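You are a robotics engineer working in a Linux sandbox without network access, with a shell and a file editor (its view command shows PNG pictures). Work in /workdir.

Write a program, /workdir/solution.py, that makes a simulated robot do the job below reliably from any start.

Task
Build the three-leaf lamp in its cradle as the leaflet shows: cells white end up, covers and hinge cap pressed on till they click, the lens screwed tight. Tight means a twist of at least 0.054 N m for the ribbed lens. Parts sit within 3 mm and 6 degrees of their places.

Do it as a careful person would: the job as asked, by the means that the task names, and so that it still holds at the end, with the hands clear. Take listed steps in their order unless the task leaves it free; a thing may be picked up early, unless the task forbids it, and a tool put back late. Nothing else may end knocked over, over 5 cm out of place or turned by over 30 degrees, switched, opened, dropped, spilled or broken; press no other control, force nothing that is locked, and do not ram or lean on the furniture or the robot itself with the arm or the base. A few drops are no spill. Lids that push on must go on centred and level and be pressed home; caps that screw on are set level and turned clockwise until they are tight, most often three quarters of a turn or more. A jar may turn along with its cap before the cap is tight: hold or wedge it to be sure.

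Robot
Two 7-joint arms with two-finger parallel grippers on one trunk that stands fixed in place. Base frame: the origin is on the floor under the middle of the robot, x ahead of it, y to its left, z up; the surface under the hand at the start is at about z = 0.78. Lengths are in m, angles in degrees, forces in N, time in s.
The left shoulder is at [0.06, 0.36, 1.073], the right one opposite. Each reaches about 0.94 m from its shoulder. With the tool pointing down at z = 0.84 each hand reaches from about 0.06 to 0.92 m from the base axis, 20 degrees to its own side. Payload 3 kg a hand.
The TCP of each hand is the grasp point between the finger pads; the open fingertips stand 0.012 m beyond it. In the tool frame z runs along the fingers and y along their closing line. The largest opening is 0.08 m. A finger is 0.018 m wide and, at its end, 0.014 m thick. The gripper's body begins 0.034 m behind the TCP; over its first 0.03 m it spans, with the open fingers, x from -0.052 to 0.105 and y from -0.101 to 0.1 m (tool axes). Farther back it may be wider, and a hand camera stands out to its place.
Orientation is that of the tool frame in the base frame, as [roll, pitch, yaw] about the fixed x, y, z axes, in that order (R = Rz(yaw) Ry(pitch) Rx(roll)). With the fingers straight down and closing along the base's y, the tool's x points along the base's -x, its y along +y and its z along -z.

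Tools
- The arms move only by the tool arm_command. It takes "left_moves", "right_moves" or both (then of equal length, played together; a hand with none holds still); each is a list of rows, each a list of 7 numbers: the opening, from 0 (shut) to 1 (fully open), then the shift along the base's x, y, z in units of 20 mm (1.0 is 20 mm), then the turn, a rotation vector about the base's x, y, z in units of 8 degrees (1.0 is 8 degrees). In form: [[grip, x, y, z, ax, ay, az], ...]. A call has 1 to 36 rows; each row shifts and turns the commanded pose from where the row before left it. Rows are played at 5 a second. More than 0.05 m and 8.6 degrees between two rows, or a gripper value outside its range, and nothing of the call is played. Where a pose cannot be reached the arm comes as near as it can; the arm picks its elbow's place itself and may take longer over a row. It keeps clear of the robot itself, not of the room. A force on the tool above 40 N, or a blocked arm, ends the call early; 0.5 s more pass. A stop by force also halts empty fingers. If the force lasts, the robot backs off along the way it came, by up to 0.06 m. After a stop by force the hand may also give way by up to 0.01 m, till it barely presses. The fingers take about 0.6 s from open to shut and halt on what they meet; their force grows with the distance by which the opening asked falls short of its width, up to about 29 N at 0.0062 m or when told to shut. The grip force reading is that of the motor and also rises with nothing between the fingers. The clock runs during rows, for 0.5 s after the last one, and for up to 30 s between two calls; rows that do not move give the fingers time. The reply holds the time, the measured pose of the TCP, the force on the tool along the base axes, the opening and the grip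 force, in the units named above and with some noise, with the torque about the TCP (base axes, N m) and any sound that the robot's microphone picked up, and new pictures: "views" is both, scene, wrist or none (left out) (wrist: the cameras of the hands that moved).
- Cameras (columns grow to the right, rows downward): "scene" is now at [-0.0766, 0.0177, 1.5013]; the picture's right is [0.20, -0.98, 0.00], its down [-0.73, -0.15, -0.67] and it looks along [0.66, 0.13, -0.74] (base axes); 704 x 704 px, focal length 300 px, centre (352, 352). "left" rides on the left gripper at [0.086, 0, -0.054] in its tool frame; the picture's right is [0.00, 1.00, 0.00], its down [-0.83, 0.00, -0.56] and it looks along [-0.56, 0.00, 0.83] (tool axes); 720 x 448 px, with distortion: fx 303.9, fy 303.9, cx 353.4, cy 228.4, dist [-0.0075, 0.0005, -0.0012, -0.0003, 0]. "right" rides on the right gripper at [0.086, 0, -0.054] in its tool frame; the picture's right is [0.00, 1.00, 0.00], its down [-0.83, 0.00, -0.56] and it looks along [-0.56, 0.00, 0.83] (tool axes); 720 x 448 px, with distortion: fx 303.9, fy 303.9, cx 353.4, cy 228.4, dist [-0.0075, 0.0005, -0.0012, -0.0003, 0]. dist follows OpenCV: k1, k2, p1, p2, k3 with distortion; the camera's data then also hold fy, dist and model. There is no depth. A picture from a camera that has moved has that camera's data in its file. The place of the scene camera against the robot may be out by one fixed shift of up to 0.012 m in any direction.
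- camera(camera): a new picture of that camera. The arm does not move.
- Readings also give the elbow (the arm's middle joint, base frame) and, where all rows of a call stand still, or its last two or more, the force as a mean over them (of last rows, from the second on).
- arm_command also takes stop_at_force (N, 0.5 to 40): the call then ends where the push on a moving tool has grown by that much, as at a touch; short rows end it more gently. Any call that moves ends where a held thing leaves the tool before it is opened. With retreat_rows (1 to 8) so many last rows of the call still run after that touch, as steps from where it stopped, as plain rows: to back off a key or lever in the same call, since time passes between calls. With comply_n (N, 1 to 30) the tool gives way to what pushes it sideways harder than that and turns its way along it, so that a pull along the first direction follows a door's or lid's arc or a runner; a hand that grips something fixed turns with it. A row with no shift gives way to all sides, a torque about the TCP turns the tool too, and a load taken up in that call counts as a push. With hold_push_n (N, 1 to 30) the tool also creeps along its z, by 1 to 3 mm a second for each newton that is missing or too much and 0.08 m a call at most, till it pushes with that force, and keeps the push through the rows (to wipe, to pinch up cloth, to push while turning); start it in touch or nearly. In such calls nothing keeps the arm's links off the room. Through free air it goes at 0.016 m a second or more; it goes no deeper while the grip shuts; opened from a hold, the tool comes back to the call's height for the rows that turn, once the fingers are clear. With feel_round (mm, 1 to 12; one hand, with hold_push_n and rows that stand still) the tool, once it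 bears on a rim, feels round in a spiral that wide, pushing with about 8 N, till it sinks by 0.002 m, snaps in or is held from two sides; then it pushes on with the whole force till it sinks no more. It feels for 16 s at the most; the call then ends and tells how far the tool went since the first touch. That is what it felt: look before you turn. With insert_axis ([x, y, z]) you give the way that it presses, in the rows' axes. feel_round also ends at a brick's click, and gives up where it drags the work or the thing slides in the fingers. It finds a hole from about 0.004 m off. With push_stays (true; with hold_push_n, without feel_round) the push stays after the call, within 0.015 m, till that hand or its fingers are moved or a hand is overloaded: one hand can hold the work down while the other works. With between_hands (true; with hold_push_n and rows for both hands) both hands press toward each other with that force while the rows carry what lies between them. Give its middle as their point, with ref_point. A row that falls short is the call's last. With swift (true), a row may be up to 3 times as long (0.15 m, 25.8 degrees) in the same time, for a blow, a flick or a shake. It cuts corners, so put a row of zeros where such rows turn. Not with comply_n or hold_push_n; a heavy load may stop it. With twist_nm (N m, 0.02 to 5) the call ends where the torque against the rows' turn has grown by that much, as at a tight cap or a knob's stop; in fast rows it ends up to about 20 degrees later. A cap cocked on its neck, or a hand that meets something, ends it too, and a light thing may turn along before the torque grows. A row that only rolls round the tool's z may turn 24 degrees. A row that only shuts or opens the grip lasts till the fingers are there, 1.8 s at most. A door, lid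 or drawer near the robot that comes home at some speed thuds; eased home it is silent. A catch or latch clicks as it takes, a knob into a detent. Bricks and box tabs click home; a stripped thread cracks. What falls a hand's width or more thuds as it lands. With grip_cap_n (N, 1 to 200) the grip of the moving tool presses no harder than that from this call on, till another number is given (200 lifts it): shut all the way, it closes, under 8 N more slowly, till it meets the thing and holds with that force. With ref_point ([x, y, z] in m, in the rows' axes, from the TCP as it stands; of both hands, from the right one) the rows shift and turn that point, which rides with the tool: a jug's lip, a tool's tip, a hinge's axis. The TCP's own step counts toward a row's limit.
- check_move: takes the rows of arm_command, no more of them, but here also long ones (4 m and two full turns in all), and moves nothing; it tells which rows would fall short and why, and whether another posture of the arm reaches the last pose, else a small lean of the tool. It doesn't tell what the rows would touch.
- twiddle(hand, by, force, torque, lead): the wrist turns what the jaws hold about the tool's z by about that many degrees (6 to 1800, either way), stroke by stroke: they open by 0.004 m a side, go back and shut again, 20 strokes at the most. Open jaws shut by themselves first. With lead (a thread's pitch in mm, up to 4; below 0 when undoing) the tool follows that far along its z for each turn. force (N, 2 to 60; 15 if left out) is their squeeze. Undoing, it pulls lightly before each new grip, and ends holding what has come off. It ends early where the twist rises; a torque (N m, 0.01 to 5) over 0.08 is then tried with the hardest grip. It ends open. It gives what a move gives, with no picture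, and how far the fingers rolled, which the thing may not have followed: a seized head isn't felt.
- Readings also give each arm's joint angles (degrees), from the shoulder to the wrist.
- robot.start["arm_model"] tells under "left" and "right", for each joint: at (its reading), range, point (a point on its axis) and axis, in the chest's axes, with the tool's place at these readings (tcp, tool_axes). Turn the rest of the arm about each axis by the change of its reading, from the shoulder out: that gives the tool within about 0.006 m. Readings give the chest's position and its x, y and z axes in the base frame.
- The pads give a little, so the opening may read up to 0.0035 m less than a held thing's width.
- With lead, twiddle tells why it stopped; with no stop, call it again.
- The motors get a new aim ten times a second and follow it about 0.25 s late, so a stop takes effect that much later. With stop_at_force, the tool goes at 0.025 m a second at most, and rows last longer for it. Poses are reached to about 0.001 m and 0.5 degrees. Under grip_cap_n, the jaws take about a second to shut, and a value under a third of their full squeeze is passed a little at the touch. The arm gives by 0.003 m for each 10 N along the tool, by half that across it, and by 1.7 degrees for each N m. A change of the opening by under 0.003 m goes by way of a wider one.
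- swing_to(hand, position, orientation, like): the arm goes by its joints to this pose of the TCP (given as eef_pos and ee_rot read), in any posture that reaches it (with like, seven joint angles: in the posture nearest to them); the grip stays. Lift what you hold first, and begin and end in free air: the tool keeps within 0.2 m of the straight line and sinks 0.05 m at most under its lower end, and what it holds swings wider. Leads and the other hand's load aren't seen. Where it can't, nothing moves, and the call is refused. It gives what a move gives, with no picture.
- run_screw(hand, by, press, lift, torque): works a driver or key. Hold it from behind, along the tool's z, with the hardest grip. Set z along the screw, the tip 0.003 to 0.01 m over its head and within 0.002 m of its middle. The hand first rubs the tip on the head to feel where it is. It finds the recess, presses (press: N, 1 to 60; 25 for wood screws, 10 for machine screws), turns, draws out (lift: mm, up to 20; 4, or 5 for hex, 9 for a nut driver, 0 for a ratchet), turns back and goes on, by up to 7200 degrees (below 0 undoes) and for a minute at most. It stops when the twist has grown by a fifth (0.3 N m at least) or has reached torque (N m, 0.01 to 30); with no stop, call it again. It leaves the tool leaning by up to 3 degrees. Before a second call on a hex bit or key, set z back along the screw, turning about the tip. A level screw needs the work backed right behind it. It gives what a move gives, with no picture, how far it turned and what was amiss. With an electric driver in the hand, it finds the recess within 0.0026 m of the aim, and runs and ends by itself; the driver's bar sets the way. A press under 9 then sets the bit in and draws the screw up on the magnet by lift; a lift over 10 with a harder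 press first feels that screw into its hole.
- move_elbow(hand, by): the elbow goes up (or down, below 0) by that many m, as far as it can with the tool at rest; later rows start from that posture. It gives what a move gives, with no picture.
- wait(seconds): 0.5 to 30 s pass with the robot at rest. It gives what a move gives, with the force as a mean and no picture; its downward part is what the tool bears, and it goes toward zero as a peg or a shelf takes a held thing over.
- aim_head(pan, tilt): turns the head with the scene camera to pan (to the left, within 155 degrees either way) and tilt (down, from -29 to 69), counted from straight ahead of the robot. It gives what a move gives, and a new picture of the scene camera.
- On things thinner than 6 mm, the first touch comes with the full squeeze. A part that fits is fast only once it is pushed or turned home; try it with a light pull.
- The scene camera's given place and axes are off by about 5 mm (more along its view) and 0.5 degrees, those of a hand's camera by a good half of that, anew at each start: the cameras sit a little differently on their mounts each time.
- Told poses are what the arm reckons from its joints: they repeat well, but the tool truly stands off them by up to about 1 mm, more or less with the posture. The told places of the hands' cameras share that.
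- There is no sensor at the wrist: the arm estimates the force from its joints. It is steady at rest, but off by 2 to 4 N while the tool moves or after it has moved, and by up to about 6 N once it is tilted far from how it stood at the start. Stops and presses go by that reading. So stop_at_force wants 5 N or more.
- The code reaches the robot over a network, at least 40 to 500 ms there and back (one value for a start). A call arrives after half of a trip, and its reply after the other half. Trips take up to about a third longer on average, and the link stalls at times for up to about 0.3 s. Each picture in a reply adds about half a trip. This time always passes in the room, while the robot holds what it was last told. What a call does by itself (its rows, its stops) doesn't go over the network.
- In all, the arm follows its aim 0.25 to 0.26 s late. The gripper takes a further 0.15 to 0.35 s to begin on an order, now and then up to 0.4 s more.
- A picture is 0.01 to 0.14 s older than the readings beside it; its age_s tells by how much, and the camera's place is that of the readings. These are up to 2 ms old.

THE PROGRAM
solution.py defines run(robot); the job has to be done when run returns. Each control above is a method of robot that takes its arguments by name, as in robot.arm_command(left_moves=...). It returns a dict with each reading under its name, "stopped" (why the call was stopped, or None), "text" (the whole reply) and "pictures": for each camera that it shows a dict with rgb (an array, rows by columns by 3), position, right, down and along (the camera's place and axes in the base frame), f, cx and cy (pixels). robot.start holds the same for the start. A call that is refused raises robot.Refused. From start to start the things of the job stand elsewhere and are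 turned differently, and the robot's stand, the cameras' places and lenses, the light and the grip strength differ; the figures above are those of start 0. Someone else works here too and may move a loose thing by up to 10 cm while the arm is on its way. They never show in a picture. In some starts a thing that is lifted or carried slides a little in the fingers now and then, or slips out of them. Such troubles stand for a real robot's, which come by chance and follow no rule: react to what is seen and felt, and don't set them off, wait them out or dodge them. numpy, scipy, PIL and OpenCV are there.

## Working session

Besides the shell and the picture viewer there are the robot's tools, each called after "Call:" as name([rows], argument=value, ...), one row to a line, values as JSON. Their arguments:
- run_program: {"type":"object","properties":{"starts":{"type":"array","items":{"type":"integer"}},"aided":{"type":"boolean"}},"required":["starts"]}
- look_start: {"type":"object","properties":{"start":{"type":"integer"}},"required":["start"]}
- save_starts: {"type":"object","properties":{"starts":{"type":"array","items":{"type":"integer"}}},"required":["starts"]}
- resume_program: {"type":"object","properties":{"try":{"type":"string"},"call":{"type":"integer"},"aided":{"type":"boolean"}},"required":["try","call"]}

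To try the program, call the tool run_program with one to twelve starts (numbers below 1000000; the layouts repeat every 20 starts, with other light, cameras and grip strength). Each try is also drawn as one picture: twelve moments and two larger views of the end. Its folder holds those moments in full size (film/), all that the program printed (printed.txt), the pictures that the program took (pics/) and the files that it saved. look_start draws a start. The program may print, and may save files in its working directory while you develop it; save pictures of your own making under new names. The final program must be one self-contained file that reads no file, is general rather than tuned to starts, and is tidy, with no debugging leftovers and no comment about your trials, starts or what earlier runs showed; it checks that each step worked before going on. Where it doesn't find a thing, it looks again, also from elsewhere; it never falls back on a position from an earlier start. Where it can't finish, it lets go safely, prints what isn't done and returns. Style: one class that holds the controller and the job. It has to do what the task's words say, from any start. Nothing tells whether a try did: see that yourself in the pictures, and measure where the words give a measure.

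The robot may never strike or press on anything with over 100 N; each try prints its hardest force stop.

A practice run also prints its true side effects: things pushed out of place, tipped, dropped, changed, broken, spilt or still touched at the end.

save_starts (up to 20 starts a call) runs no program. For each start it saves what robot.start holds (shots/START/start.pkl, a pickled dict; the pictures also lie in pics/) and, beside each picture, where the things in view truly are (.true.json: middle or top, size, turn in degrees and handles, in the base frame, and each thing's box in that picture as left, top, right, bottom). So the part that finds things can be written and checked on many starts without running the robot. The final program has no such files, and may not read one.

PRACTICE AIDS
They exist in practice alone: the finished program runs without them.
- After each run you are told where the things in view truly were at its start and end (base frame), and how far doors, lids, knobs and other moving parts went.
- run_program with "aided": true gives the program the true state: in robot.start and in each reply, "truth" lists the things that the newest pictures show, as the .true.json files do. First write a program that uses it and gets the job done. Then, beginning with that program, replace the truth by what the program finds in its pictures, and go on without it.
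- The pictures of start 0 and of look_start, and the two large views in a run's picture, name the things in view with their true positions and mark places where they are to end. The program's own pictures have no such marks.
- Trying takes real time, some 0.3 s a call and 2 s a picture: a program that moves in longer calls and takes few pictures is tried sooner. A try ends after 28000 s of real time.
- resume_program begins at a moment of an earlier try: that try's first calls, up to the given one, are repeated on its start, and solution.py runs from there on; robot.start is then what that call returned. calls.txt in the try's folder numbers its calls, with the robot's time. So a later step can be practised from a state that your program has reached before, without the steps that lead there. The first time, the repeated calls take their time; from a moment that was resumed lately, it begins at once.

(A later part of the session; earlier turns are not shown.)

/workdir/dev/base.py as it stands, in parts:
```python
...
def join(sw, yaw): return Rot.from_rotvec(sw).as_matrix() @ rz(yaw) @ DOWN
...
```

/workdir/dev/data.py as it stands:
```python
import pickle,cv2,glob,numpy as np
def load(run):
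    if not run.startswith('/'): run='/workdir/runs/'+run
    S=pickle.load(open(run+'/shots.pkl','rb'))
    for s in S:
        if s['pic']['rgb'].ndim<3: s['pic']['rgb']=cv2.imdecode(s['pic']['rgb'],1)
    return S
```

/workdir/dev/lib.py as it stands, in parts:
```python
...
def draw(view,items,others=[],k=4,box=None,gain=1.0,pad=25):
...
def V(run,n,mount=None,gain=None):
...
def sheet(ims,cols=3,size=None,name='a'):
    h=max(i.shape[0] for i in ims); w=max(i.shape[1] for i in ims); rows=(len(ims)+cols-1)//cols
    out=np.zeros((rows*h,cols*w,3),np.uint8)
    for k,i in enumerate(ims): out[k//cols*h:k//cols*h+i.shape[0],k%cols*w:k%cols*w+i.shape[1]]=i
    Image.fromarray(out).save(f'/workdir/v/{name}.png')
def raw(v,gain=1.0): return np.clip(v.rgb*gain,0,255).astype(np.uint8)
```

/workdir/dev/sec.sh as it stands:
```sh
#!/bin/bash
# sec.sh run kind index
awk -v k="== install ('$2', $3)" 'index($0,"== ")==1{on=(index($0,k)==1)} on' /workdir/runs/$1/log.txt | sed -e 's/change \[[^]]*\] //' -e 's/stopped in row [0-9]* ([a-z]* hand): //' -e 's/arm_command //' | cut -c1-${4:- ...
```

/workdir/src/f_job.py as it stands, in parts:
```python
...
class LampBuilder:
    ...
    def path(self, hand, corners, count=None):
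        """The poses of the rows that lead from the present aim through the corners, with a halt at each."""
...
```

```bash
cd /workdir; dev/sec.sh 042_start89 leaf 0 210; dev/sec.sh 042_start89 leaf 1 210 | head -60
```

```text
== install ('leaf', 0) call 124 t 224.1 cpu 55 v 45 snaps 0
  located v47 leaf 1.08  (766.7 399.7 785.2 | yaw -148.1 tilt 13.1) e-t [0.  0.8 0. ] y32.0 t8
  plan direct left cost 4.52 grip [ 7.  -0.  17.5] [-0.  0. -1.] cam 1.0 twist [0. 0. 0.] w 40 open 54 drop 0 cpu 1
   #133 left [759.9 400.  803.4] F [-0.5, -0.7, 2.4] w 0.0539 stop: None heard: None
  grasp v48 (766.6 400.3 785.5 | yaw -148.2 tilt 10.8) e-t [0.1 1.2 0.3] y32.0 t8 width 39.1
   held v49 to place (0.3 -0.3 34.6 | yaw 0.4 tilt 3.0) e-t [0.7 1.9 0.7] y1.0 t4 bias [-0.2  0.8  0. ] hub [ 0.3 -0.3 -0.3]
   held v50 to place (0.4 1.0 13.4 | yaw -0.0 tilt 0.3) e-t [0.5 2.  0.5] y0.0 t1 bias [-0.3  0.4 -0. ] hub [ 0.2  0.  -0.2]
   held v51 to place (-0.4 -0.1 10.4 | yaw -0.0 tilt 0.2) e-t [0.4 2.  0.6] y0.0 t1 bias [-0.4  0.2  0.1] hub [ 0.1 -0.1 -0.2]
   #143 left [728.7   0.9 874.7] F [0.6, -0.9, 2.8] w 0.0391 stop: F heard: None
   held v52 to place (-0.5 0.4 0.4 | yaw -0.1 tilt 0.2) e-t [0.5 1.6 0.6] y0.0 t1 bias [-0.6  0.1 -0. ] hub [ 0.3 -0.3  0.5]
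  inspect v53 0.75 (-0.3 0.9 -0.1 | yaw -0.4 tilt 0.5) misfit 1.3 0.4 e-t [-0.4  1.1  0.1] y0.0 t0 bias [-0.6  0.1 -0. ] hub [ 0.5 -0.8  0.1]
== install ('leaf', 1) call 148 t 259.7 cpu 60 v 53 snaps 0
  located v55 leaf 1.09  (804.7 313.7 786.3 | yaw 171.2 tilt 8.3) e-t [-1.5  0.7 -0.4] y-9.0 t8
  plan direct left cost 5.43 grip [-5.6  0.  14.4] [-0.2  0.  -1. ] cam -1.0 twist [ 0. -0.  0.] w 40 open 54 drop 0 cpu 2
   #157 left [813.3 312.8 800. ] F [0.3, 1.1, 2.3] w 0.0539 stop: None heard: None
  grasp v56 (805.1 313.9 786.8 | yaw 171.3 tilt 8.3) e-t [-1.2  0.9  0.1] y-9.0 t8 width 39.4
   held v57 to place (0.5 -0.5 35.1 | yaw 0.2 tilt 0.7) e-t [-0.6  0.4  0.1] y119.0 t0 bias [-0.6  0.2 -0.2] hub [ 0.5 -0.8  0.1]
   held v58 to place (-0.3 -0.2 13.3 | yaw 0.2 tilt 0.1) e-t [-0.8  0.3 -0.6] y119.0 t1 bias [-0.4 -0.1 -0.2] hub [ 0.5 -0.8  0.1]
   held v59 to place (-0.2 -0.2 9.8 | yaw 0.2 tilt 0.3) e-t [-0.8  0.3 -0.1] y119.0 t1 bias [-0.6 -0.1 -0.1] hub [ 0.5 -0.8  0.1]
   #167 left [604.5  80.  877.6] F [-1.5, 1.3, 2.4] w 0.0394 stop: F heard: None
   held v60 to place (-0.5 0.1 6.8 | yaw 0.2 tilt 0.7) e-t [-0.7  0.7 -0. ] y119.0 t1 bias [-0.4 -0.3 -0. ] hub [ 0.5 -0.8  0.1]
   held v61 to place (-0.6 0.2 18.8 | yaw 0.2 tilt 0.9) e-t [-0.8  0.9 -1. ] y119.0 t1 bias [-0.5 -0.  -0.5] hub [ 0.5 -0.8  0.1]
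   held v62 to place (0.2 -0.1 13.0 | yaw 0.2 tilt 0.1) e-t [-0.5  0.9 -0.9] y119.0 t1 bias [-0.4 -0.1 -0.5] hub [ 0.5 -0.8  0.1]
   held v63 to place (0.4 -0.1 10.7 | yaw 0.2 tilt 0.3) e-t [-0.4  0.8 -0.2] y119.0 t1 bias [-0.4 -0.2 -0.4] hub [ 0.5 -0.8  0.1]
   #175 left [604.6  79.3 877.7] F [-1.9, 0.6, 1.5] w 0.0394 stop: F heard: None
   held v64 to place (-0.3 0.1 6.4 | yaw 0.2 tilt 0.5) e-t [-0.6  0.6 -0.5] y119.0 t1 bias [-0.3  0.2 -0.5] hub [ 0.5 -0.8  0.1]
   held v65 to place (-0.2 0.4 17.9 | yaw -0.4 tilt 0.7) e-t [-0.4  0.5 -0.9] y119.0 t1 bias [-0.8  0.1 -0.9] hub [ 0.5 -0.8  0.1]
   held v66 to place (-0.0 0.3 13.5 | yaw 0.2 tilt 0.6) e-t [-0.2  0.4 -0.3] y119.0 t1 bias [-0.6 -0.1 -0.6] hub [ 0.5 -0.8  0.1]
   held v67 to place (0.0 0.7 9.8 | yaw -0.2 tilt 0.2) e-t [-0.9  0.5 -0.1] y119.0 t1 bias [-0.3 -0.3 -0.5] hub [ 0.5 -0.8  0.1]
   #183 left [605.4  79.9 879. ] F [-0.6, -0.8, 1.5] w 0.0394 stop: F heard: None
   held v68 to place (-0.3 0.8 7.6 | yaw -0.3 tilt 0.2) e-t [-1.   0.8 -1.3] y119.0 t1 bias [-0.4 -0.1 -0.5] hub [ 0.5 -0.8  0.1]
   held v69 to place (-0.6 0.8 19.1 | yaw -0.3 tilt 0.2) e-t [-0.2  0.1 -0.8] y119.0 t1 bias [-0.4 -0.1 -0.8] hub [ 0.5 -0.8  0.1]
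   held v70 to place (0.2 -0.8 13.6 | yaw 0.1 tilt 0.1) e-t [-0.1  0.6 -0.2] y119.0 t1 bias [-0.6 -0.2 -0.7] hub [ 0.5 -0.8  0.1]
   held v71 to place (0.2 -0.8 10.8 | yaw 0.1 tilt 0.1) e-t [-0.1  0.6 -0. ] y119.0 t1 bias [-0.2 -0.1 -0.4] hub [ 0.5 -0.8  0.1]
   #191 left [604.6  78.6 878.9] F [-2.4, -0.9, 1.5] w 0.0394 stop: F heard: None
   held v72 to place (0.4 -0.4 7.5 | yaw 0.1 tilt 0.5) e-t [-0.7  0.6 -0.3] y119.0 t1 bias [-0.4 -0.1 -0.4] hub [ 0.5 -0.8  0.1]
   held v73 to place (0.1 -0.5 19.2 | yaw 0.1 tilt 0.5) e-t [-1.   0.9 -0.7] y119.0 t1 bias [-0.4  0.2 -0.8] hub [ 0.5 -0.8  0.1]
   held v74 to place (0.3 -0.3 13.3 | yaw 0.1 tilt 0.0) e-t [-0.7  0.8 -0.6] y119.0 t1 bias [-0.4 -0.2 -0.5] hub [ 0.5 -0.8  0.1]
   held v75 to place (0.2 -0.3 10.4 | yaw 0.1 tilt 0.1) e-t [-0.7  0.9 -0.5] y119.0 t1 bias [-0.4 -0.  -0.4] hub [ 0.5 -0.8  0.1]
   held v76 to place (0.6 0.7 9.3 | yaw 0.2 tilt 0.3) e-t [-0.6  1.  -0.6] y119.0 t1 bias [-0.4 -0.1 -0.3] hub [ 0.5 -0.8  0.1]
   held v77 to place (0.1 -0.3 10.6 | yaw 0.1 tilt 0.1) e-t [-0.7  1.  -0.3] y119.0 t1 bias [-0.6  0.1 -0.3] hub [ 0.5 -0.8  0.1]
   held v78 to place (1.4 0.2 9.6 | yaw 0.1 tilt 0.2) e-t [-0.7  0.1 -0.3] y119.0 t1 bias [-0.3  0.3 -0.3] hub [ 0.5 -0.8  0.1]
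   #205 left [605.1  78.  878.8] F [-1.8, 1.0, 2.1] w 0.0394 stop: F heard: None
   held v79 to place (1.1 -0.2 7.5 | yaw 0.1 tilt 0.1) e-t [-0.2  0.1 -0.3] y119.0 t1 bias [-0.3 -0.  -0.3] hub [ 0.5 -0.8  0.1]
   held v80 to place (0.9 -0.1 19.1 | yaw 0.1 tilt 0.3) e-t [-0.3  0.4 -0.8] y119.0 t1 bias [-0.6 -0.1 -0.4] hub [ 0.5 -0.8  0.1]
   held v81 to place (-0.7 0.3 13.0 | yaw -0.3 tilt 0.3) e-t [-0.7  0.9  0.2] y119.0 t1 bias [-0.6  0.2 -0.4] hub [ 0.5 -0.8  0.1]
   held v82 to place (-0.7 0.2 9.9 | yaw -0.3 tilt 0.2) e-t [-0.7  0.9  0. ] y119.0 t1 bias [-0.5 -0.  -0.3] hub [ 0.5 -0.8  0.1]
   #213 left [605.   79.9 878.6] F [-1.9, 0.1, 2.1] w 0.0394 stop: F heard: None
   held v83 to place (-0.6 0.4 7.4 | yaw -0.3 tilt 0.2) e-t [-0.5  0.9 -0.5] y119.0 t1 bias [-0.4 -0.  -0.3] hub [ 0.5 -0.8  0.1]
   held v84 to place (-0.7 0.2 18.3 | yaw -0.3 tilt 0.1) e-t [-0.7  0.9 -0.5] y119.0 t1 bias [-0.5  0.1 -0.5] hub [ 0.5 -0.8  0.1]
  SETBACK the leaf does not go into its place call 216 v 84
  set down
   held v85 to place (8.9 0.7 43.9 | yaw 0.1 tilt 0.6) e-t [-1.4  0.3 -0.4] y90.0 t12 bias [-0.5  0.1 -0.5] hub [ 0.5 -0.8  0.1]
   #225 left [739.7 331.  809.2] F [-1.0, 1.7, 0.8] w 0.0394 stop: F heard: None
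   at (739.4 322.4 795.9 | yaw -89.9 tilt 10.9)
== install ('leaf', 1) call 227 t 357.6 cpu 73 v 85 snaps 0
  located v87 leaf 0.93  (581.3 390.6 785.0 | yaw -41.4 tilt 7.9) e-t [-1.   0.3 -1.9] y138.0 t9
  plan direct left cost 4.33 grip [-0.   0.  14.5] [ 0.  0. -1.] cam -1.0 twist [0. 0. 0.] w 40 open 54 drop 0 cpu 0
   #236 left [581.7 392.6 800.9] F [-1.2, 0.4, 1.6] w 0.0539 stop: None heard: None
  grasp v88 (580.8 390.6 786.2 | yaw -41.6 tilt 8.5) e-t [-1.5  0.4 -0.8] y138.0 t9 width 39.4
   held v89 to place (1.0 -0.9 35.4 | yaw 0.1 tilt 0.1) e-t [-0.8 -0.1 -0.4] y119.0 t1 bias [-0.2  0.1 -0.1] hub [ 0.5 -0.8  0.1]
   held v90 to place (0.5 -0.4 12.6 | yaw 0.2 tilt 0.5) e-t [-0.6  0.6 -0.3] y119.0 t0 bias [-0.6 -0.1 -0.5] hub [-2.9 -1.  -3.4]
   held v91 to place (-3.0 1.3 10.0 | yaw 2.9 tilt 0.7) e-t [-0.6  0.6 -0.9] y122.0 t1 bias [-0.7 -0.1 -0.6] hub [-2.9 -1.  -3.4]
   #246 left [607.5  77.6 878.9] F [-1.6, 0.0, 1.3] w 0.0394 stop: F heard: None
   held v92 to place (-3.3 1.0 7.1 | yaw 2.9 tilt 1.1) e-t [-0.9  0.7 -0.8] y122.0 t1 bias [-0.8 -0.2 -0.8] hub [-2.9 -1.  -3.4]
   held v93 to place (-3.3 1.0 19.2 | yaw 2.9 tilt 1.0) e-t [-0.9  0.7 -0.6] y122.0 t1 bias [-0.6 -0.2 -0.5] hub [-2.9 -1.  -3.4]
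   held v94 to place (-3.1 0.9 13.2 | yaw 2.9 tilt 0.5) e-t [-0.9  0.5 -0.7] y122.0 t0 bias [-0.3 -0.1 -0. ] hub [-2.9 -1.  -3.4]
   held v95 to place (-3.1 1.0 9.6 | yaw 2.9 tilt 0.1) e-t [-0.9  0.5 -0.2] y122.0 t0 bias [-0.4  0.  -0.1] hub [-2.9 -1.  -3.4]
   #254 left [607.3  77.2 878.7] F [-1.9, 1.3, 0.0] w 0.0394 stop: F heard: None
   held v96 to place (-2.8 1.1 7.3 | yaw 2.9 tilt 0.1) e-t [-0.7  0.4 -0.6] y122.0 t0 bias [-0.5 -0.2 -0.3] hub [-2.9 -1.  -3.4]
   held v97 to place (-3.1 1.1 19.0 | yaw 2.9 tilt 0.1) e-t [-0.8  0.6  0.1] y122.0 t0 bias [-0.5 -0.  -0.4] hub [-2.9 -1.  -3.4]
```

```bash
cd /workdir/dev; cat > t80.py <<'E'
from lib import *
ims=[]
for n in (53,58,59,60,90,91):
    v=V('042_start89',n)
    hub=v.built['hub',0]
    print(n,[ (t['name'],t['centre'],t.get('yaw'),t.get('tilt')) for t in v.truth if 'hub' in t['name'] or 'leaf ' in t['name']+' '])
    im=draw(v,[hub],[i for i in v.world if i is not hub]+v.held,k=520,gain=1.2)
    ims.append(im)
sheet(ims)
E
python t80.py
```

```text
53 [('orange hub', [0.647, 0.006, 0.833], 30.0, 0), ('grey leaf', [0.587, 0.387, 0.794], 138.0, 9), ('grey leaf', [0.729, -0.001, 0.863], 0.0, 0), ('grey leaf', [0.801, 0.314, 0.794], -9.0, 8)]
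58 [('orange hub', [0.647, 0.006, 0.833], 30.0, 0), ('grey leaf', [0.587, 0.387, 0.794], 138.0, 9), ('grey leaf', [0.729, -0.001, 0.863], 0.0, 0), ('grey leaf', [0.611, 0.068, 0.877], 119.0, 1)]Traceback (most recent call last):
  File "/workdir/dev/t80.py", line 7, in <module>
    im=draw(v,[hub],[i for i in v.world if i is not hub]+v.held,k=520,gain=1.2)
  File "/workdir/dev/lib.py", line 15, in draw
    lo=np.maximum(e.pixels.min(0)-pad,0).astype(int); hi=np.minimum(e.pixels.max(0)+pad,view.size).astype(int); box=(*lo,*hi)
                  ~~~~~~~~~~~~^^^
    return umr_minimum(a, axis, None, out, keepdims, initial, where)
ValueError: zero-size array to reduction operation minimum which has no identity
```

View /workdir/v/a.png

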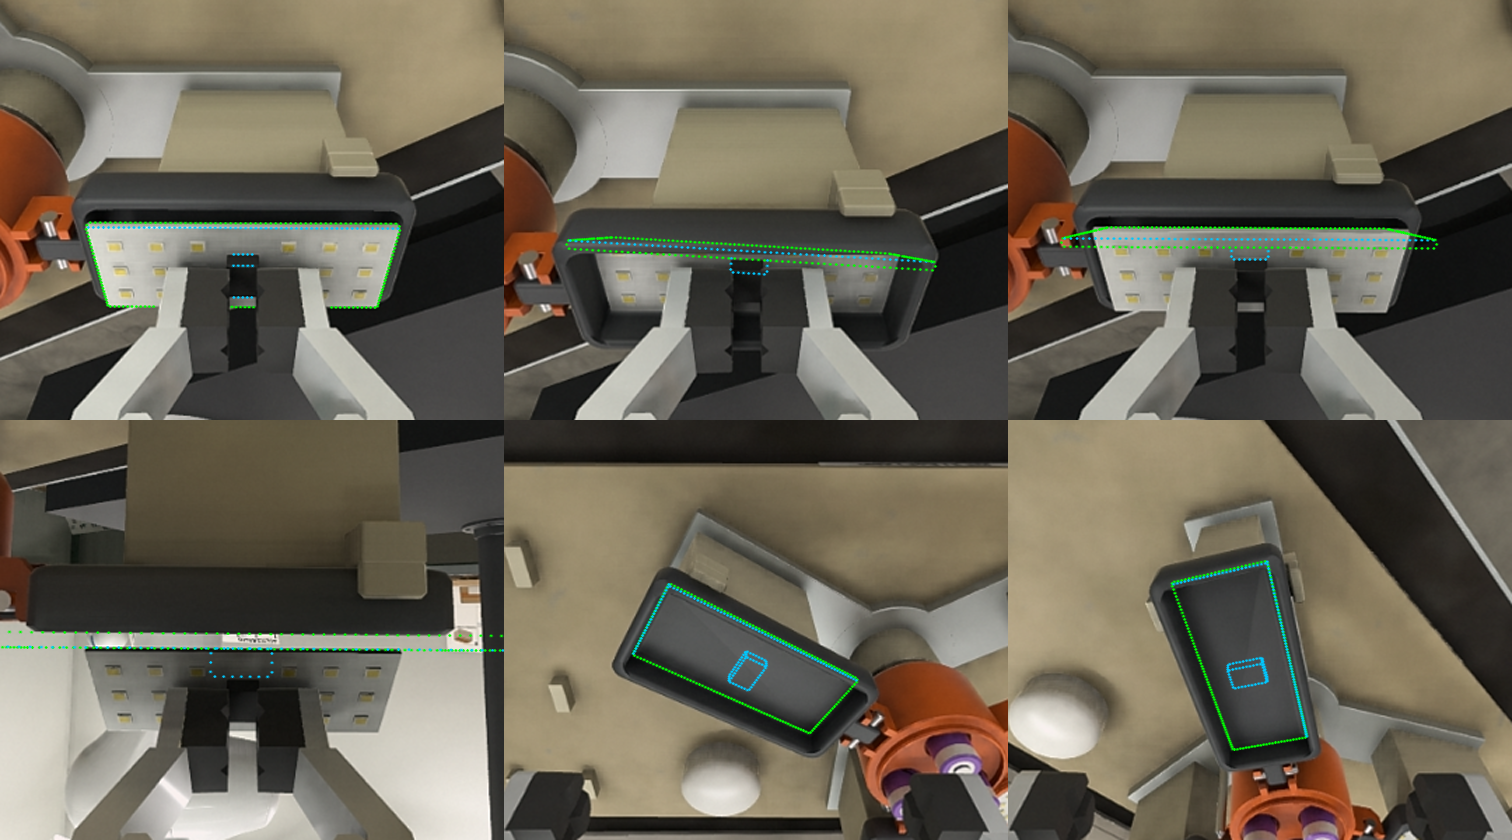

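```bash
cd /workdir/dev; cat > t80.py <<'E'
from lib import *
ims=[]
for n in (53,58,59,60,84,90):
    v=V('042_start89',n)
    hub=v.built['hub',0]
    print(n,[ (t['name'],t['centre'],t.get('yaw'),t.get('tilt')) for t in v.truth if 'hub' in t['name']])
    ims.append(raw(v,1.2))
sheet(ims,2)
E
python t80.py
```

```text
53 [('orange hub', [0.647, 0.006, 0.833], 30.0, 0)]
58 [('orange hub', [0.647, 0.006, 0.833], 30.0, 0)]
59 [('orange hub', [0.647, 0.006, 0.833], 30.0, 0)]
60 [('orange hub', [0.647, 0.006, 0.833], 30.0, 1)]
84 [('orange hub', [0.648, 0.008, 0.833], 25.0, 5)]
90 [('orange hub', [0.648, 0.008, 0.833], 25.0, 5)]
```

View /workdir/v/a.png

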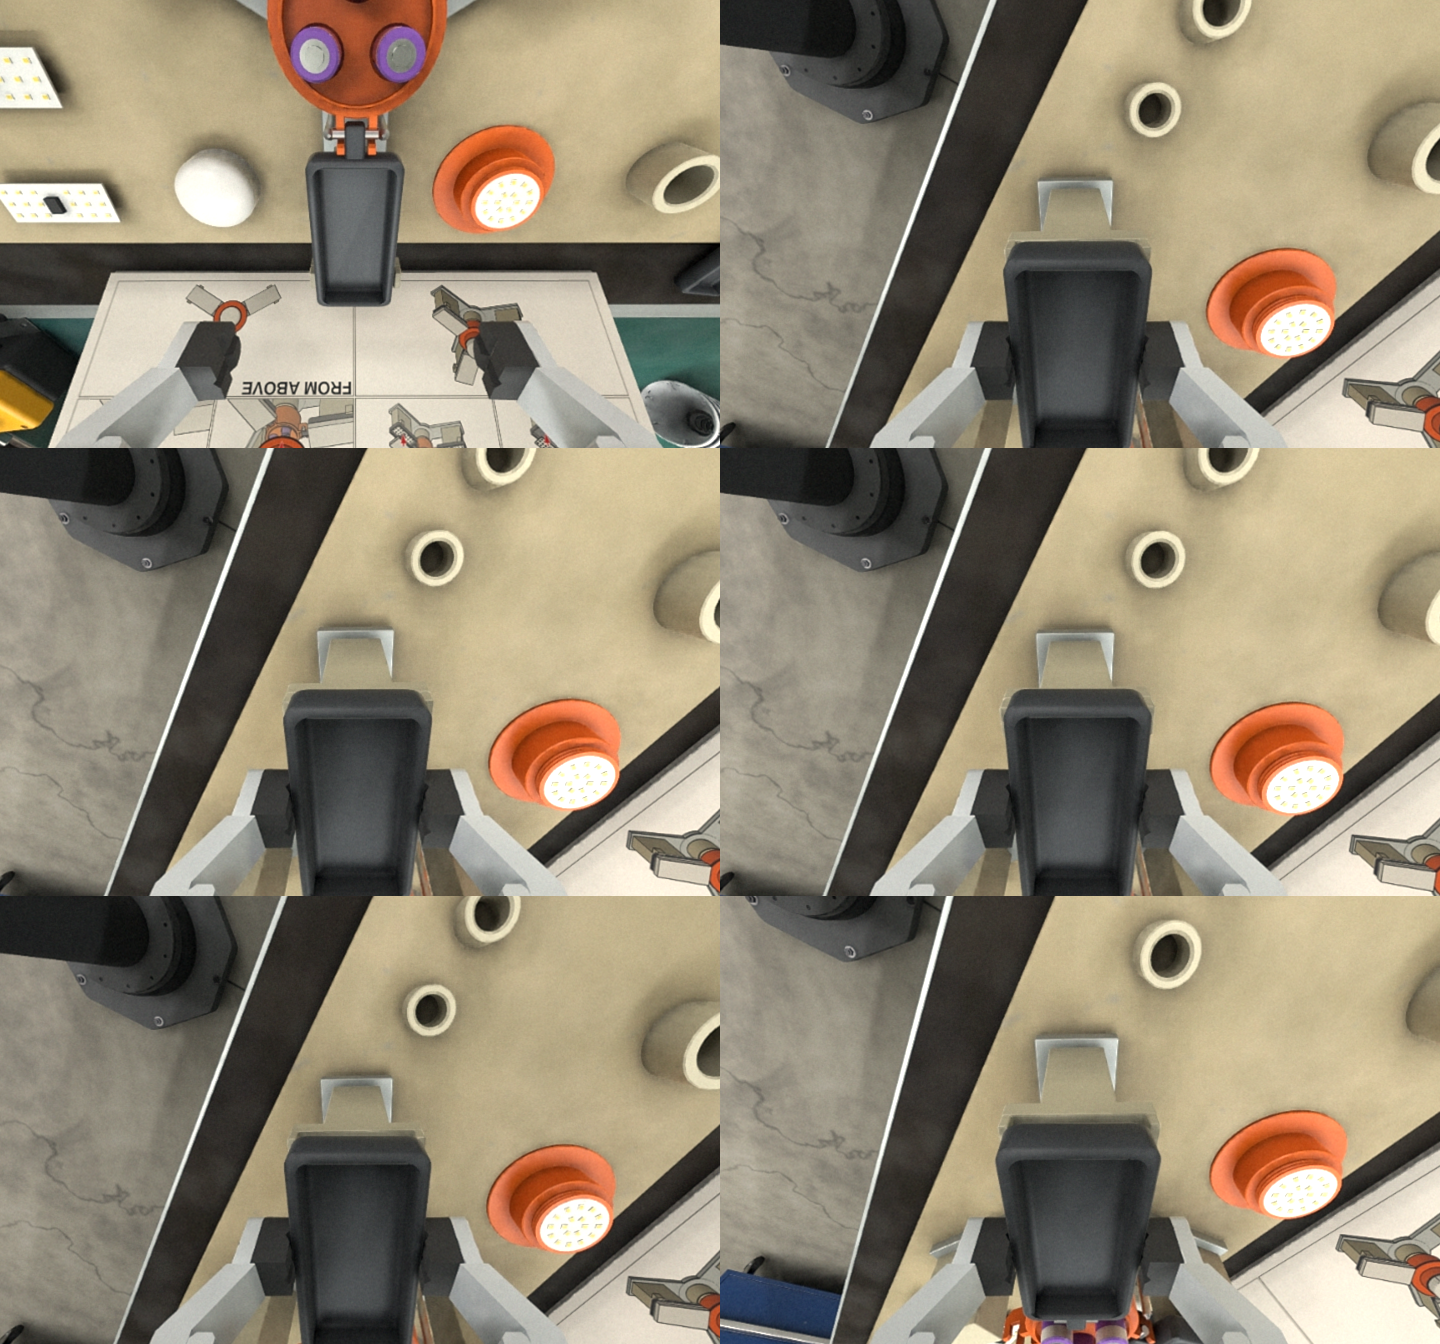

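```bash
cd /workdir/dev; cat > t80.py <<'E'
import pickle,glob
last=None
for n in range(45,330):
    try: d=pickle.load(open(f'/workdir/runs/042_start89/v{n:03d}.pkl','rb'))
    except: break
    h=[(t['centre'],t.get('yaw'),t.get('tilt')) for t in d['truth'] if 'hub' in t['name']]
    l=[(t['centre'],t.get('yaw'),t.get('tilt')) for t in d['truth'] if 'leaf' in t['name'] and abs(t['centre'][1])<0.02]
    if h and (h,l)!=last: print(n,d['caller'],h,l); last=(h,l)
E
python t80.py | head -50; grep -n "press\|settle" /workdir/runs/042_start89/log.txt | head; dev/sec.sh 2>/dev/null
```

```text
45 register.register [([0.647, 0.006, 0.833], 30.0, 0)] []
49 register.register [([0.647, 0.006, 0.833], 30.0, 0)] [([0.728, -0.001, 0.897], 1.0, 4)]
50 register.register [([0.647, 0.006, 0.833], 30.0, 0)] [([0.728, -0.002, 0.876], 0.0, 1)]
51 register.register [([0.647, 0.006, 0.833], 30.0, 0)] [([0.729, -0.001, 0.873], 0.0, 1)]
52 register.register [([0.647, 0.006, 0.833], 30.0, 0)] [([0.729, -0.001, 0.863], 0.0, 1)]
53 register.register [([0.647, 0.006, 0.833], 30.0, 0)] [([0.729, -0.001, 0.863], 0.0, 0)]
55 look_around.look_from [([0.647, 0.006, 0.833], 30.0, 0)] [([0.729, -0.001, 0.863], 0.0, 0), ([0.925, 0.0, 0.913], -90.0, 0)]
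56 grasp.grasp [([0.647, 0.006, 0.833], 30.0, 0)] [([0.729, -0.001, 0.863], 0.0, 0)]
60 register.register [([0.647, 0.006, 0.833], 30.0, 1)] [([0.73, 0.0, 0.863], -1.0, 0)]
64 register.register [([0.647, 0.006, 0.833], 29.0, 2)] [([0.73, 0.0, 0.863], -1.0, 0)]
68 register.register [([0.648, 0.007, 0.833], 27.0, 4)] [([0.729, 0.0, 0.864], -1.0, 1)]
72 register.register [([0.648, 0.008, 0.833], 26.0, 5)] [([0.729, 0.0, 0.864], -1.0, 1)]
79 register.register [([0.648, 0.008, 0.833], 25.0, 5)] [([0.729, 0.0, 0.864], -1.0, 1)]
92 register.register [([0.647, 0.008, 0.833], 25.0, 5)] [([0.728, 0.0, 0.864], -1.0, 1)]
93 register.register [([0.647, 0.008, 0.833], 25.0, 5)] [([0.729, 0.0, 0.864], -1.0, 1)]
96 register.register [([0.647, 0.008, 0.833], 25.0, 5)] [([0.728, 0.0, 0.864], -1.0, 1)]
97 register.register [([0.647, 0.008, 0.833], 25.0, 5)] [([0.729, 0.0, 0.864], -1.0, 1)]
101 register.register [([0.647, 0.008, 0.833], 25.0, 5)] [([0.728, 0.0, 0.864], -1.0, 1)]
102 register.register [([0.647, 0.008, 0.833], 25.0, 5)] [([0.729, 0.0, 0.864], -1.0, 1)]
105 register.register [([0.647, 0.008, 0.833], 25.0, 5)] [([0.728, 0.0, 0.864], -1.0, 1)]
117 register.register [([0.647, 0.008, 0.833], 25.0, 5)] [([0.729, 0.0, 0.864], -1.0, 1)]
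118 register.register [([0.648, 0.008, 0.833], 25.0, 5)] [([0.729, 0.0, 0.864], -1.0, 1)]
120 look_around.look_from [([0.648, 0.007, 0.833], 25.0, 4)] [([0.729, -0.001, 0.864], 0.0, 1)]
123 register.register [([0.648, 0.007, 0.833], 25.0, 3)] [([0.73, -0.001, 0.864], 0.0, 1)]
128 register.register [([0.647, 0.008, 0.833], 25.0, 5)] [([0.729, 0.0, 0.864], -1.0, 1)]
137 register.register [([0.647, 0.008, 0.833], 25.0, 5)] [([0.728, 0.0, 0.864], -1.0, 1)]
138 register.register [([0.647, 0.008, 0.833], 25.0, 5)] [([0.729, 0.0, 0.864], -1.0, 1)]
141 register.register [([0.647, 0.008, 0.833], 25.0, 5)] [([0.728, 0.0, 0.864], -1.0, 1)]
142 register.register [([0.647, 0.008, 0.833], 25.0, 5)] [([0.729, 0.0, 0.864], -1.0, 1)]
148 register.register [([0.647, 0.008, 0.833], 25.0, 5)] [([0.728, 0.0, 0.864], -1.0, 1)]
149 register.register [([0.647, 0.008, 0.833], 25.0, 5)] [([0.729, 0.0, 0.864], -1.0, 1)]
152 register.register [([0.648, 0.008, 0.833], 25.0, 5)] [([0.729, 0.0, 0.864], -1.0, 1)]
155 look_around.look_from [([0.648, 0.007, 0.833], 26.0, 3)] [([0.73, -0.001, 0.864], 0.0, 1)]
161 register.register [([0.648, 0.007, 0.833], 26.0, 3)] [([0.73, -0.001, 0.863], 0.0, 0)]
162 register.register [([0.648, 0.007, 0.833], 26.0, 3)] [([0.73, -0.001, 0.863], 0.0, 1)]
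166 register.register [([0.648, 0.007, 0.833], 26.0, 3)] [([0.73, 0.0, 0.863], -1.0, 1)]
170 register.register [([0.648, 0.008, 0.833], 25.0, 5)] [([0.729, 0.0, 0.864], -1.0, 1)]
186 look_around.look_from [([0.648, 0.007, 0.833], 26.0, 3)] [([0.73, -0.001, 0.863], 0.0, 1)]
195 register.register [([0.648, 0.007, 0.833], 26.0, 3)] [([0.731, 0.0, 0.863], -1.0, 0)]
196 register.register [([0.649, 0.007, 0.833], 26.0, 3)] [([0.731, -0.001, 0.863], 0.0, 0)]
202 register.register [([0.649, 0.007, 0.833], 26.0, 2)] [([0.731, -0.001, 0.863], 0.0, 0)]
207 register.register [([0.649, 0.007, 0.833], 26.0, 3)] [([0.731, -0.001, 0.863], 0.0, 0)]
218 register.register [([0.648, 0.008, 0.833], 25.0, 5)] [([0.729, 0.0, 0.864], -1.0, 1)]
222 register.register [([0.648, 0.008, 0.833], 25.0, 5)] [([0.73, 0.0, 0.864], -1.0, 1)]
225 look_around.look_from [([0.648, 0.007, 0.833], 26.0, 3)] [([0.73, -0.001, 0.863], 0.0, 1)]
231 register.register [([0.648, 0.007, 0.833], 26.0, 3)] [([0.731, 0.0, 0.863], -1.0, 0)]
235 register.register [([0.648, 0.007, 0.833], 25.0, 3)] [([0.731, 0.0, 0.863], -1.0, 0)]
236 register.register [([0.648, 0.007, 0.833], 25.0, 3)] [([0.731, -0.001, 0.863], -1.0, 0)]
242 register.register [([0.648, 0.008, 0.833], 25.0, 5)] [([0.729, 0.0, 0.864], -1.0, 1)]
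252 register.register [([0.647, 0.008, 0.833], 25.0, 5)] [([0.729, 0.0, 0.864], -1.0, 1)]
165:  press hub 10
214:  press hub 10
259:  press hub 10
312:  press hub 10
360:  press hub 10
407:  press hub 10
```

```bash
cd /workdir; dev/sec.sh 042_start89 leaf 1 210 | grep -A6 "press hub" | head -40; for r in runs/04[12]_* runs/03[78]_*; do echo -n "$(basename $r): "; for i in 0 1 2; do dev/sec.sh $(basename $r) leaf $i 210 | awk '/plan /{cam=$0; sub(/.*cam /,"",cam); sub(/ .*/,"",cam)} /stop: F/{n++} END{printf "[cam %s n %d] ", cam, n}'; done; echo; done
```

```text
  press hub 10
   #312 left [650.1   4.2 895.1] F [-0.8, -0.7, 3.5] w 0.0 stop: F heard: None
  located v121 leaf 1.03 flat (739.4 321.4 787.5 | yaw -89.9 tilt 0.1) e-t [-0.6  0.1 -0. ] y90.0 t0
  plan direct left cost 4.16 grip [-0.   0.  14.5] [ 0.  0. -1.] cam -1.0 twist [0. 0. 0.] w 40 open 54 drop 0 cpu 1
   #322 left [739.8 321.4 802.3] F [-2.1, 1.7, 4.0] w 0.0539 stop: None heard: None
  grasp v122 (739.3 321.2 787.9 | yaw -89.9 tilt 0.1) e-t [-0.6 -0.1  0.4] y90.0 t0 width 39.4
   held v123 to place (0.3 -0.6 35.0 | yaw 0.0 tilt 0.1) e-t [-0.5  0.9  0.1] y120.0 t0 bias [-0.5  0.3 -0.2] hub [0. 0. 0.]
--
  press hub 10
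   #400 left [650.7   3.6 894.5] F [-0.4, 0.3, 2.0] w 0.0 stop: F heard: None
  located v156 leaf 1.10 flat (647.4 500.6 779.3 | yaw -29.9 tilt 0.0) e-t [-2.1  0.4 -0.2] y150.0 t0
  plan direct left cost 3.90 grip [-0.   0.  14.5] [ 0.  0. -1.] cam -1.0 twist [0. 0. 0.] w 40 open 54 drop 0 cpu 0
   #410 left [647.3 500.8 794.2] F [-1.2, 0.3, 1.5] w 0.0539 stop: None heard: None
  grasp v157 (647.8 500.7 779.2 | yaw -29.9 tilt 0.0) e-t [-1.7  0.6 -0.3] y150.0 t0 width 39.4
   held v158 to place (0.6 0.0 36.2 | yaw 0.3 tilt 0.6) e-t [-0.8  0.9  0.3] y120.0 t0 bias [-0.1  0.2  0.3] hub [0. 0. 0.]
--
  press hub 10
   #480 left [651.6   3.4 895. ] F [-1.5, 1.8, 2.0] w 0.0 stop: F heard: None
  located v187 leaf 1.01 flat (693.6 331.3 787.3 | yaw -60.2 tilt 0.0) e-t [-1.3  0.9 -0.2] y119.0 t0
  plan direct left cost 4.00 grip [-0.   0.  14.5] [ 0.  0. -1.] cam -1.0 twist [0. 0. 0.] w 40 open 54 drop 0 cpu 0
   #490 left [694.4 331.3 802.2] F [-1.3, 1.3, 2.5] w 0.0539 stop: None heard: None
  grasp v188 (693.5 331.1 787.5 | yaw -60.2 tilt 0.1) e-t [-1.4  0.7 -0. ] y119.0 t0 width 39.4
   held v189 to place (-0.6 -0.1 36.2 | yaw -0.5 tilt 0.4) e-t [-0.5  0.8  0.3] y120.0 t0 bias [-0.5 -0.2 -0.1] hub [0. 0. 0.]
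--
  press hub 10
   #576 left [651.2   3.7 894.5] F [0.5, 1.0, 3.3] w 0.0 stop: F heard: None
  located v226 leaf 1.08 flat (647.9 500.3 779.2 | yaw -30.0 tilt 0.0) e-t [-1.7  0.2 -0.3] y150.0 t0
  plan direct left cost 3.93 grip [-0.   0.  14.5] [ 0.  0. -1.] cam -1.0 twist [0. 0. 0.] w 40 open 54 drop 0 cpu 0
   #586 left [649.1 501.1 794.4] F [-1.5, 1.9, 2.4] w 0.0539 stop: None heard: None
  grasp v227 (648.6 500.4 779.1 | yaw -30.1 tilt 0.1) e-t [-1.   0.3 -0.3] y150.0 t0 width 39.4
   held v228 to place (0.7 -0.2 35.4 | yaw -0.2 tilt 0.5) e-t [-1.   0.7 -0.5] y120.0 t0 bias [-0.3  0.1 -0.2] hub [0. 0. 0.]
--
  press hub 10
   #662 left [651.1   3.4 895. ] F [-0.5, 0.1, 1.8] w 0.0 stop: F heard: None
  located v260 leaf 1.00 flat (693.3 330.4 787.3 | yaw -59.8 tilt 0.0) e-t [-1.5  0.9 -0.2] y120.0 t0
  plan direct left cost 4.00 grip [-0.   0.  14.5] [ 0.  0. -1.] cam -1.0 twist [0. 0. 0.] w 40 open 54 drop 0 cpu 0
   #672 left [693.8 330.7 802.7] F [-1.0, 1.5, 1.5] w 0.0542 stop: None heard: None
  grasp v261 (693.6 330.3 787.3 | yaw -59.8 tilt 0.1) e-t [-1.2  0.9 -0.2] y120.0 t0 width 39.4
   held v262 to place (0.8 -0.2 36.5 | yaw -0.2 tilt 0.2) e-t [-0.9  0.6 -0.4] y120.0 t0 bias [-0.2 -0.2  0.3] hub [0. 0. 0.]
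--
041_start77: [cam 1.0 n 0] [cam -1.0 n 1] [cam -1.0 n 1] 
041_start78: [cam 1.0 n 1] [cam -1.0 n 1] [cam 1.0 n 1] 
041_start79: [cam 1.0 n 1] [cam -1.0 n 1] [cam 1.0 n 1] 
041_start80: [cam 1.0 n 1] [cam -1.0 n 1] [cam 1.0 n 1] 
041_start81: [cam 1.0 n 0] [cam -1.0 n 1] [cam 1.0 n 1] 
041_start82: [cam 1.0 n 0] [cam -1.0 n 1] [cam 1.0 n 1] 
041_start83: [cam 1.0 n 1] [cam -1.0 n 1] [cam 1.0 n 1] 
041_start84: [cam 1.0 n 1] [cam -1.0 n 1] [cam 1.0 n 1] 
041_start85: [cam 1.0 n 1] [cam -1.0 n 1] [cam 1.0 n 0] 
041_start86: [cam 1.0 n 1] [cam -1.0 n 1] [cam -1.0 n 1] 
042_start86: [cam 1.0 n 1] [cam -1.0 n 1] [cam -1.0 n 1] 
042_start87: [cam 1.0 n 1] [cam -1.0 n 1] [cam 1.0 n 1] 
042_start88: [cam 1.0 n 1] [cam -1.0 n 1] [cam 1.0 n 1] 
042_start89: [cam 1.0 n 1] [cam -1.0 n 62] [cam  n 0] 
042_start90: [cam 1.0 n 1] [cam -1.0 n 1] [cam 1.0 n 1] 
042_start91: [cam 1.0 n 0] [cam -1.0 n 1] [cam 1.0 n 1] 
042_start92: [cam -1.0 n 1] [cam -1.0 n 1] [cam 1.0 n 1] 
042_start93: [cam 1.0 n 1] [cam -1.0 n 1] [cam 1.0 n 1] 
037_start73: [cam  n 0] [cam  n 0] [cam  n 0] 
038_start68: [cam 1.0 n 1] [cam -1.0 n 1] [cam 1.0 n 0] 
038_start69: [cam 1.0 n 1] [cam -1.0 n 1] [cam -1.0 n 2] 
038_start72: [cam -1.0 n 1] [cam -1.0 n 1] [cam 1.0 n 1] 
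038_start74: [cam 1.0 n 0] [cam -1.0 n 1] [cam 1.0 n 1] 
038_start75: [cam 1.0 n 0] [cam -1.0 n 2] [cam 1.0 n 1] 
038_start76: [cam 1.0 n 1] [cam -1.0 n 1] [cam 1.0 n 1] awk: fatal: cannot open file `/workdir/runs/037_start73/log.txt' for reading: No such file or directory
awk: fatal: cannot open file `/workdir/runs/037_start73/log.txt' for reading: No such file or directory
awk: fatal: cannot open file `/workdir/runs/037_start73/log.txt' for reading: No such file or directory
```

```bash
cd /workdir/dev; cat > t81.py <<'E'
import pickle,glob,os,numpy as np
for r in sorted(glob.glob('/workdir/runs/04[12]_*')+glob.glob('/workdir/runs/03[4-8]_*')):
    fs=sorted(glob.glob(r+'/v*.pkl'))
    if len(fs)<120: continue
    out=[];mx=0
    for f in fs[20:]:
        d=pickle.load(open(f,'rb'))
        if ('hub',0) not in d['built']: continue
        h=[t for t in d['truth'] if 'hub' in t['name']]
        if h:
            k=list(d['built'])[-1]
            if not out or out[-1][0]!=k: out.append([k,h[0]['tilt']])
            else: out[-1][1]=max(out[-1][1],h[0]['tilt'])
            last=h[0]['tilt']
    print(os.path.basename(r),' '.join(k[0][:2]+str(t) for k,t in out),'last',last)
E
python t81.py
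```

```text
034_start43 hu2 ce2 ce1 ce0 le0 le0 le0 st0 st0 st0 co0 co0 co0 ca1 le0 last 0
034_start46 hu2 ce2 ce0 ce0 le0 le0 le0 st0 st0 st1 co0 co0 co0 ca1 le0 last 0
034_start48 hu1 ce1 ce0 ce0 le0 le0 le0 st0 st0 st0 co0 co0 co0 ca0 le0 last 0
034_start60 hu2 ce3 ce2 ce0 le0 le0 le0 st0 st0 st0 co0 co0 co0 ca1 le0 last 0
034_start62 hu2 ce2 ce0 ce0 le0 le0 le0 st0 st0 st0 co0 co0 co0 ca1 le0 last 0
034_start63 hu0 ce0 ce0 ce0 le0 le0 le0 st0 st0 st0 co0 co1 co0 ca1 le0 last 0
034_start65 hu2 ce2 ce2 ce0 le1 le3 le0 st0 st0 st0 co0 co0 co0 ca0 le0 last 0
034_start66 hu2 ce2 ce2 ce0 le0 le0 le0 st0 st0 st0 co0 co0 co1 ca1 le0 last 0
035_start61 hu2 ce2 ce2 ce0 le1 le0 le0 st0 st0 st0 co0 co0 co0 ca1 le0 last 0
035_start64 hu2 ce2 ce0 ce0 le0 le0 le0 st0 st0 st0 co0 co0 co0 ca1 le0 last 0
035_start67 hu2 ce2 ce0 ce0 le0 le0 le0 st0 st0 st0 co0 co0 co0 ca1 le0 last 0
035_start70 hu1 ce2 ce2 ce0 le0 le0 le0 st0 st0 st0 co0 co0 co0 ca1 le0 last 0
035_start71 hu2 ce2 ce2 ce0 le0 le0 le0 st0 st0 st0 co0 co1 co1 ca1 le0 last 0
035_start73 hu1 ce1 ce0 ce0 le0 le0 le0 st0 st0 st0 co0 co0 co0 ca1 le0 last 0
038_start68 hu1 ce1 ce1 ce0 le0 le0 le0 st0 st0 st0 co0 co0 co0 ca0 le0 last 0
038_start69 hu2 ce3 ce1 ce0 le0 le3 le1 st1 st1 st1 co0 co0 co0 ca1 le0 last 0
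038_start72 hu2 ce2 ce0 ce0 le0 le0 le0 st0 st0 st0 co0 co0 co0 ca0 le0 last 0
038_start74 hu2 ce2 ce0 ce0 le0 le0 le0 st0 st0 st0 co0 co0 co0 ca1 le0 last 0
038_start75 hu2 ce2 ce2 ce0 le0 le0 le0 st0 st0 st0 co0 co0 co0 last 0
038_start76 hu1 ce1 ce0 ce0 le0 le0 le0 st0 st0 st0 co0 co0 co0 ca1 le0 last 0
041_start77 hu2 ce2 ce2 ce0 le0 le0 le0 st0 st0 st0 co0 co0 co0 ca1 le0 last 0
041_start78 hu3 ce4 ce3 ce1 le0 le0 le0 st0 st0 st0 co0 co0 co0 ca1 le0 last 0
041_start79 hu2 ce2 ce2 ce0 le0 le0 le0 st0 st0 st0 co0 co0 co0 ca1 le0 last 0
041_start80 hu2 ce2 ce2 ce0 le0 le0 le0 st0 st0 st0 co0 co0 co0 ca1 le1 last 1
041_start81 hu2 ce2 ce3 ce0 le0 le0 le0 st0 st0 st0 co0 co0 co1 ca1 le0 last 0
041_start82 hu2 ce2 ce0 ce0 le0 le0 le0 st0 st0 st0 co0 co0 co0 ca1 le0 last 0
041_start83 hu3 ce4 ce2 ce0 le0 le0 le0 st0 st0 st0 co0 co0 co0 ca1 le1 last 1
041_start84 hu2 ce2 ce2 ce0 le1 le0 le0 st0 st0 st0 co0 co0 co0 ca1 le1 last 1
041_start85 hu2 ce2 ce0 ce0 le0 le0 le0 st0 st0 st0 co0 co0 co0 ca1 le0 last 0
041_start86 hu2 ce2 ce0 ce0 le0 le0 le1 st0 st0 st0 co0 co0 co0 ca1 le0 last 0
042_start86 hu1 ce2 ce0 ce0 le0 le0 le0 st0 st0 st1 co1 co0 co0 ca2 le0 last 0
042_start87 hu2 ce2 ce0 ce0 le0 le0 le0 st0 st0 st0 co0 co0 co0 ca1 le1 last 1
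042_start88 hu1 ce1 ce0 ce0 le0 le0 le0 st0 st0 st0 co0 co0 co0 ca1 le0 last 0
042_start89 hu2 ce2 ce0 ce0 le5 last 5
042_start90 hu1 ce1 ce0 ce0 le0 le0 le0 st0 st0 st0 co0 co0 co0 ca0 le0 last 0
042_start91 hu2 ce2 ce0 ce0 le0 le0 le0 st0 st0 st0 co0 co0 co0 ca1 le0 last 0
042_start92 hu2 ce2 ce0 ce0 le0 le0 le0 st0 st0 st0 co0 co0 co0 ca1 le0 last 0
042_start93 hu2 ce2 ce2 ce0 le1 le0 le0 st0 st0 st0 co0 co0 co0 ca1 le1 last 1
```

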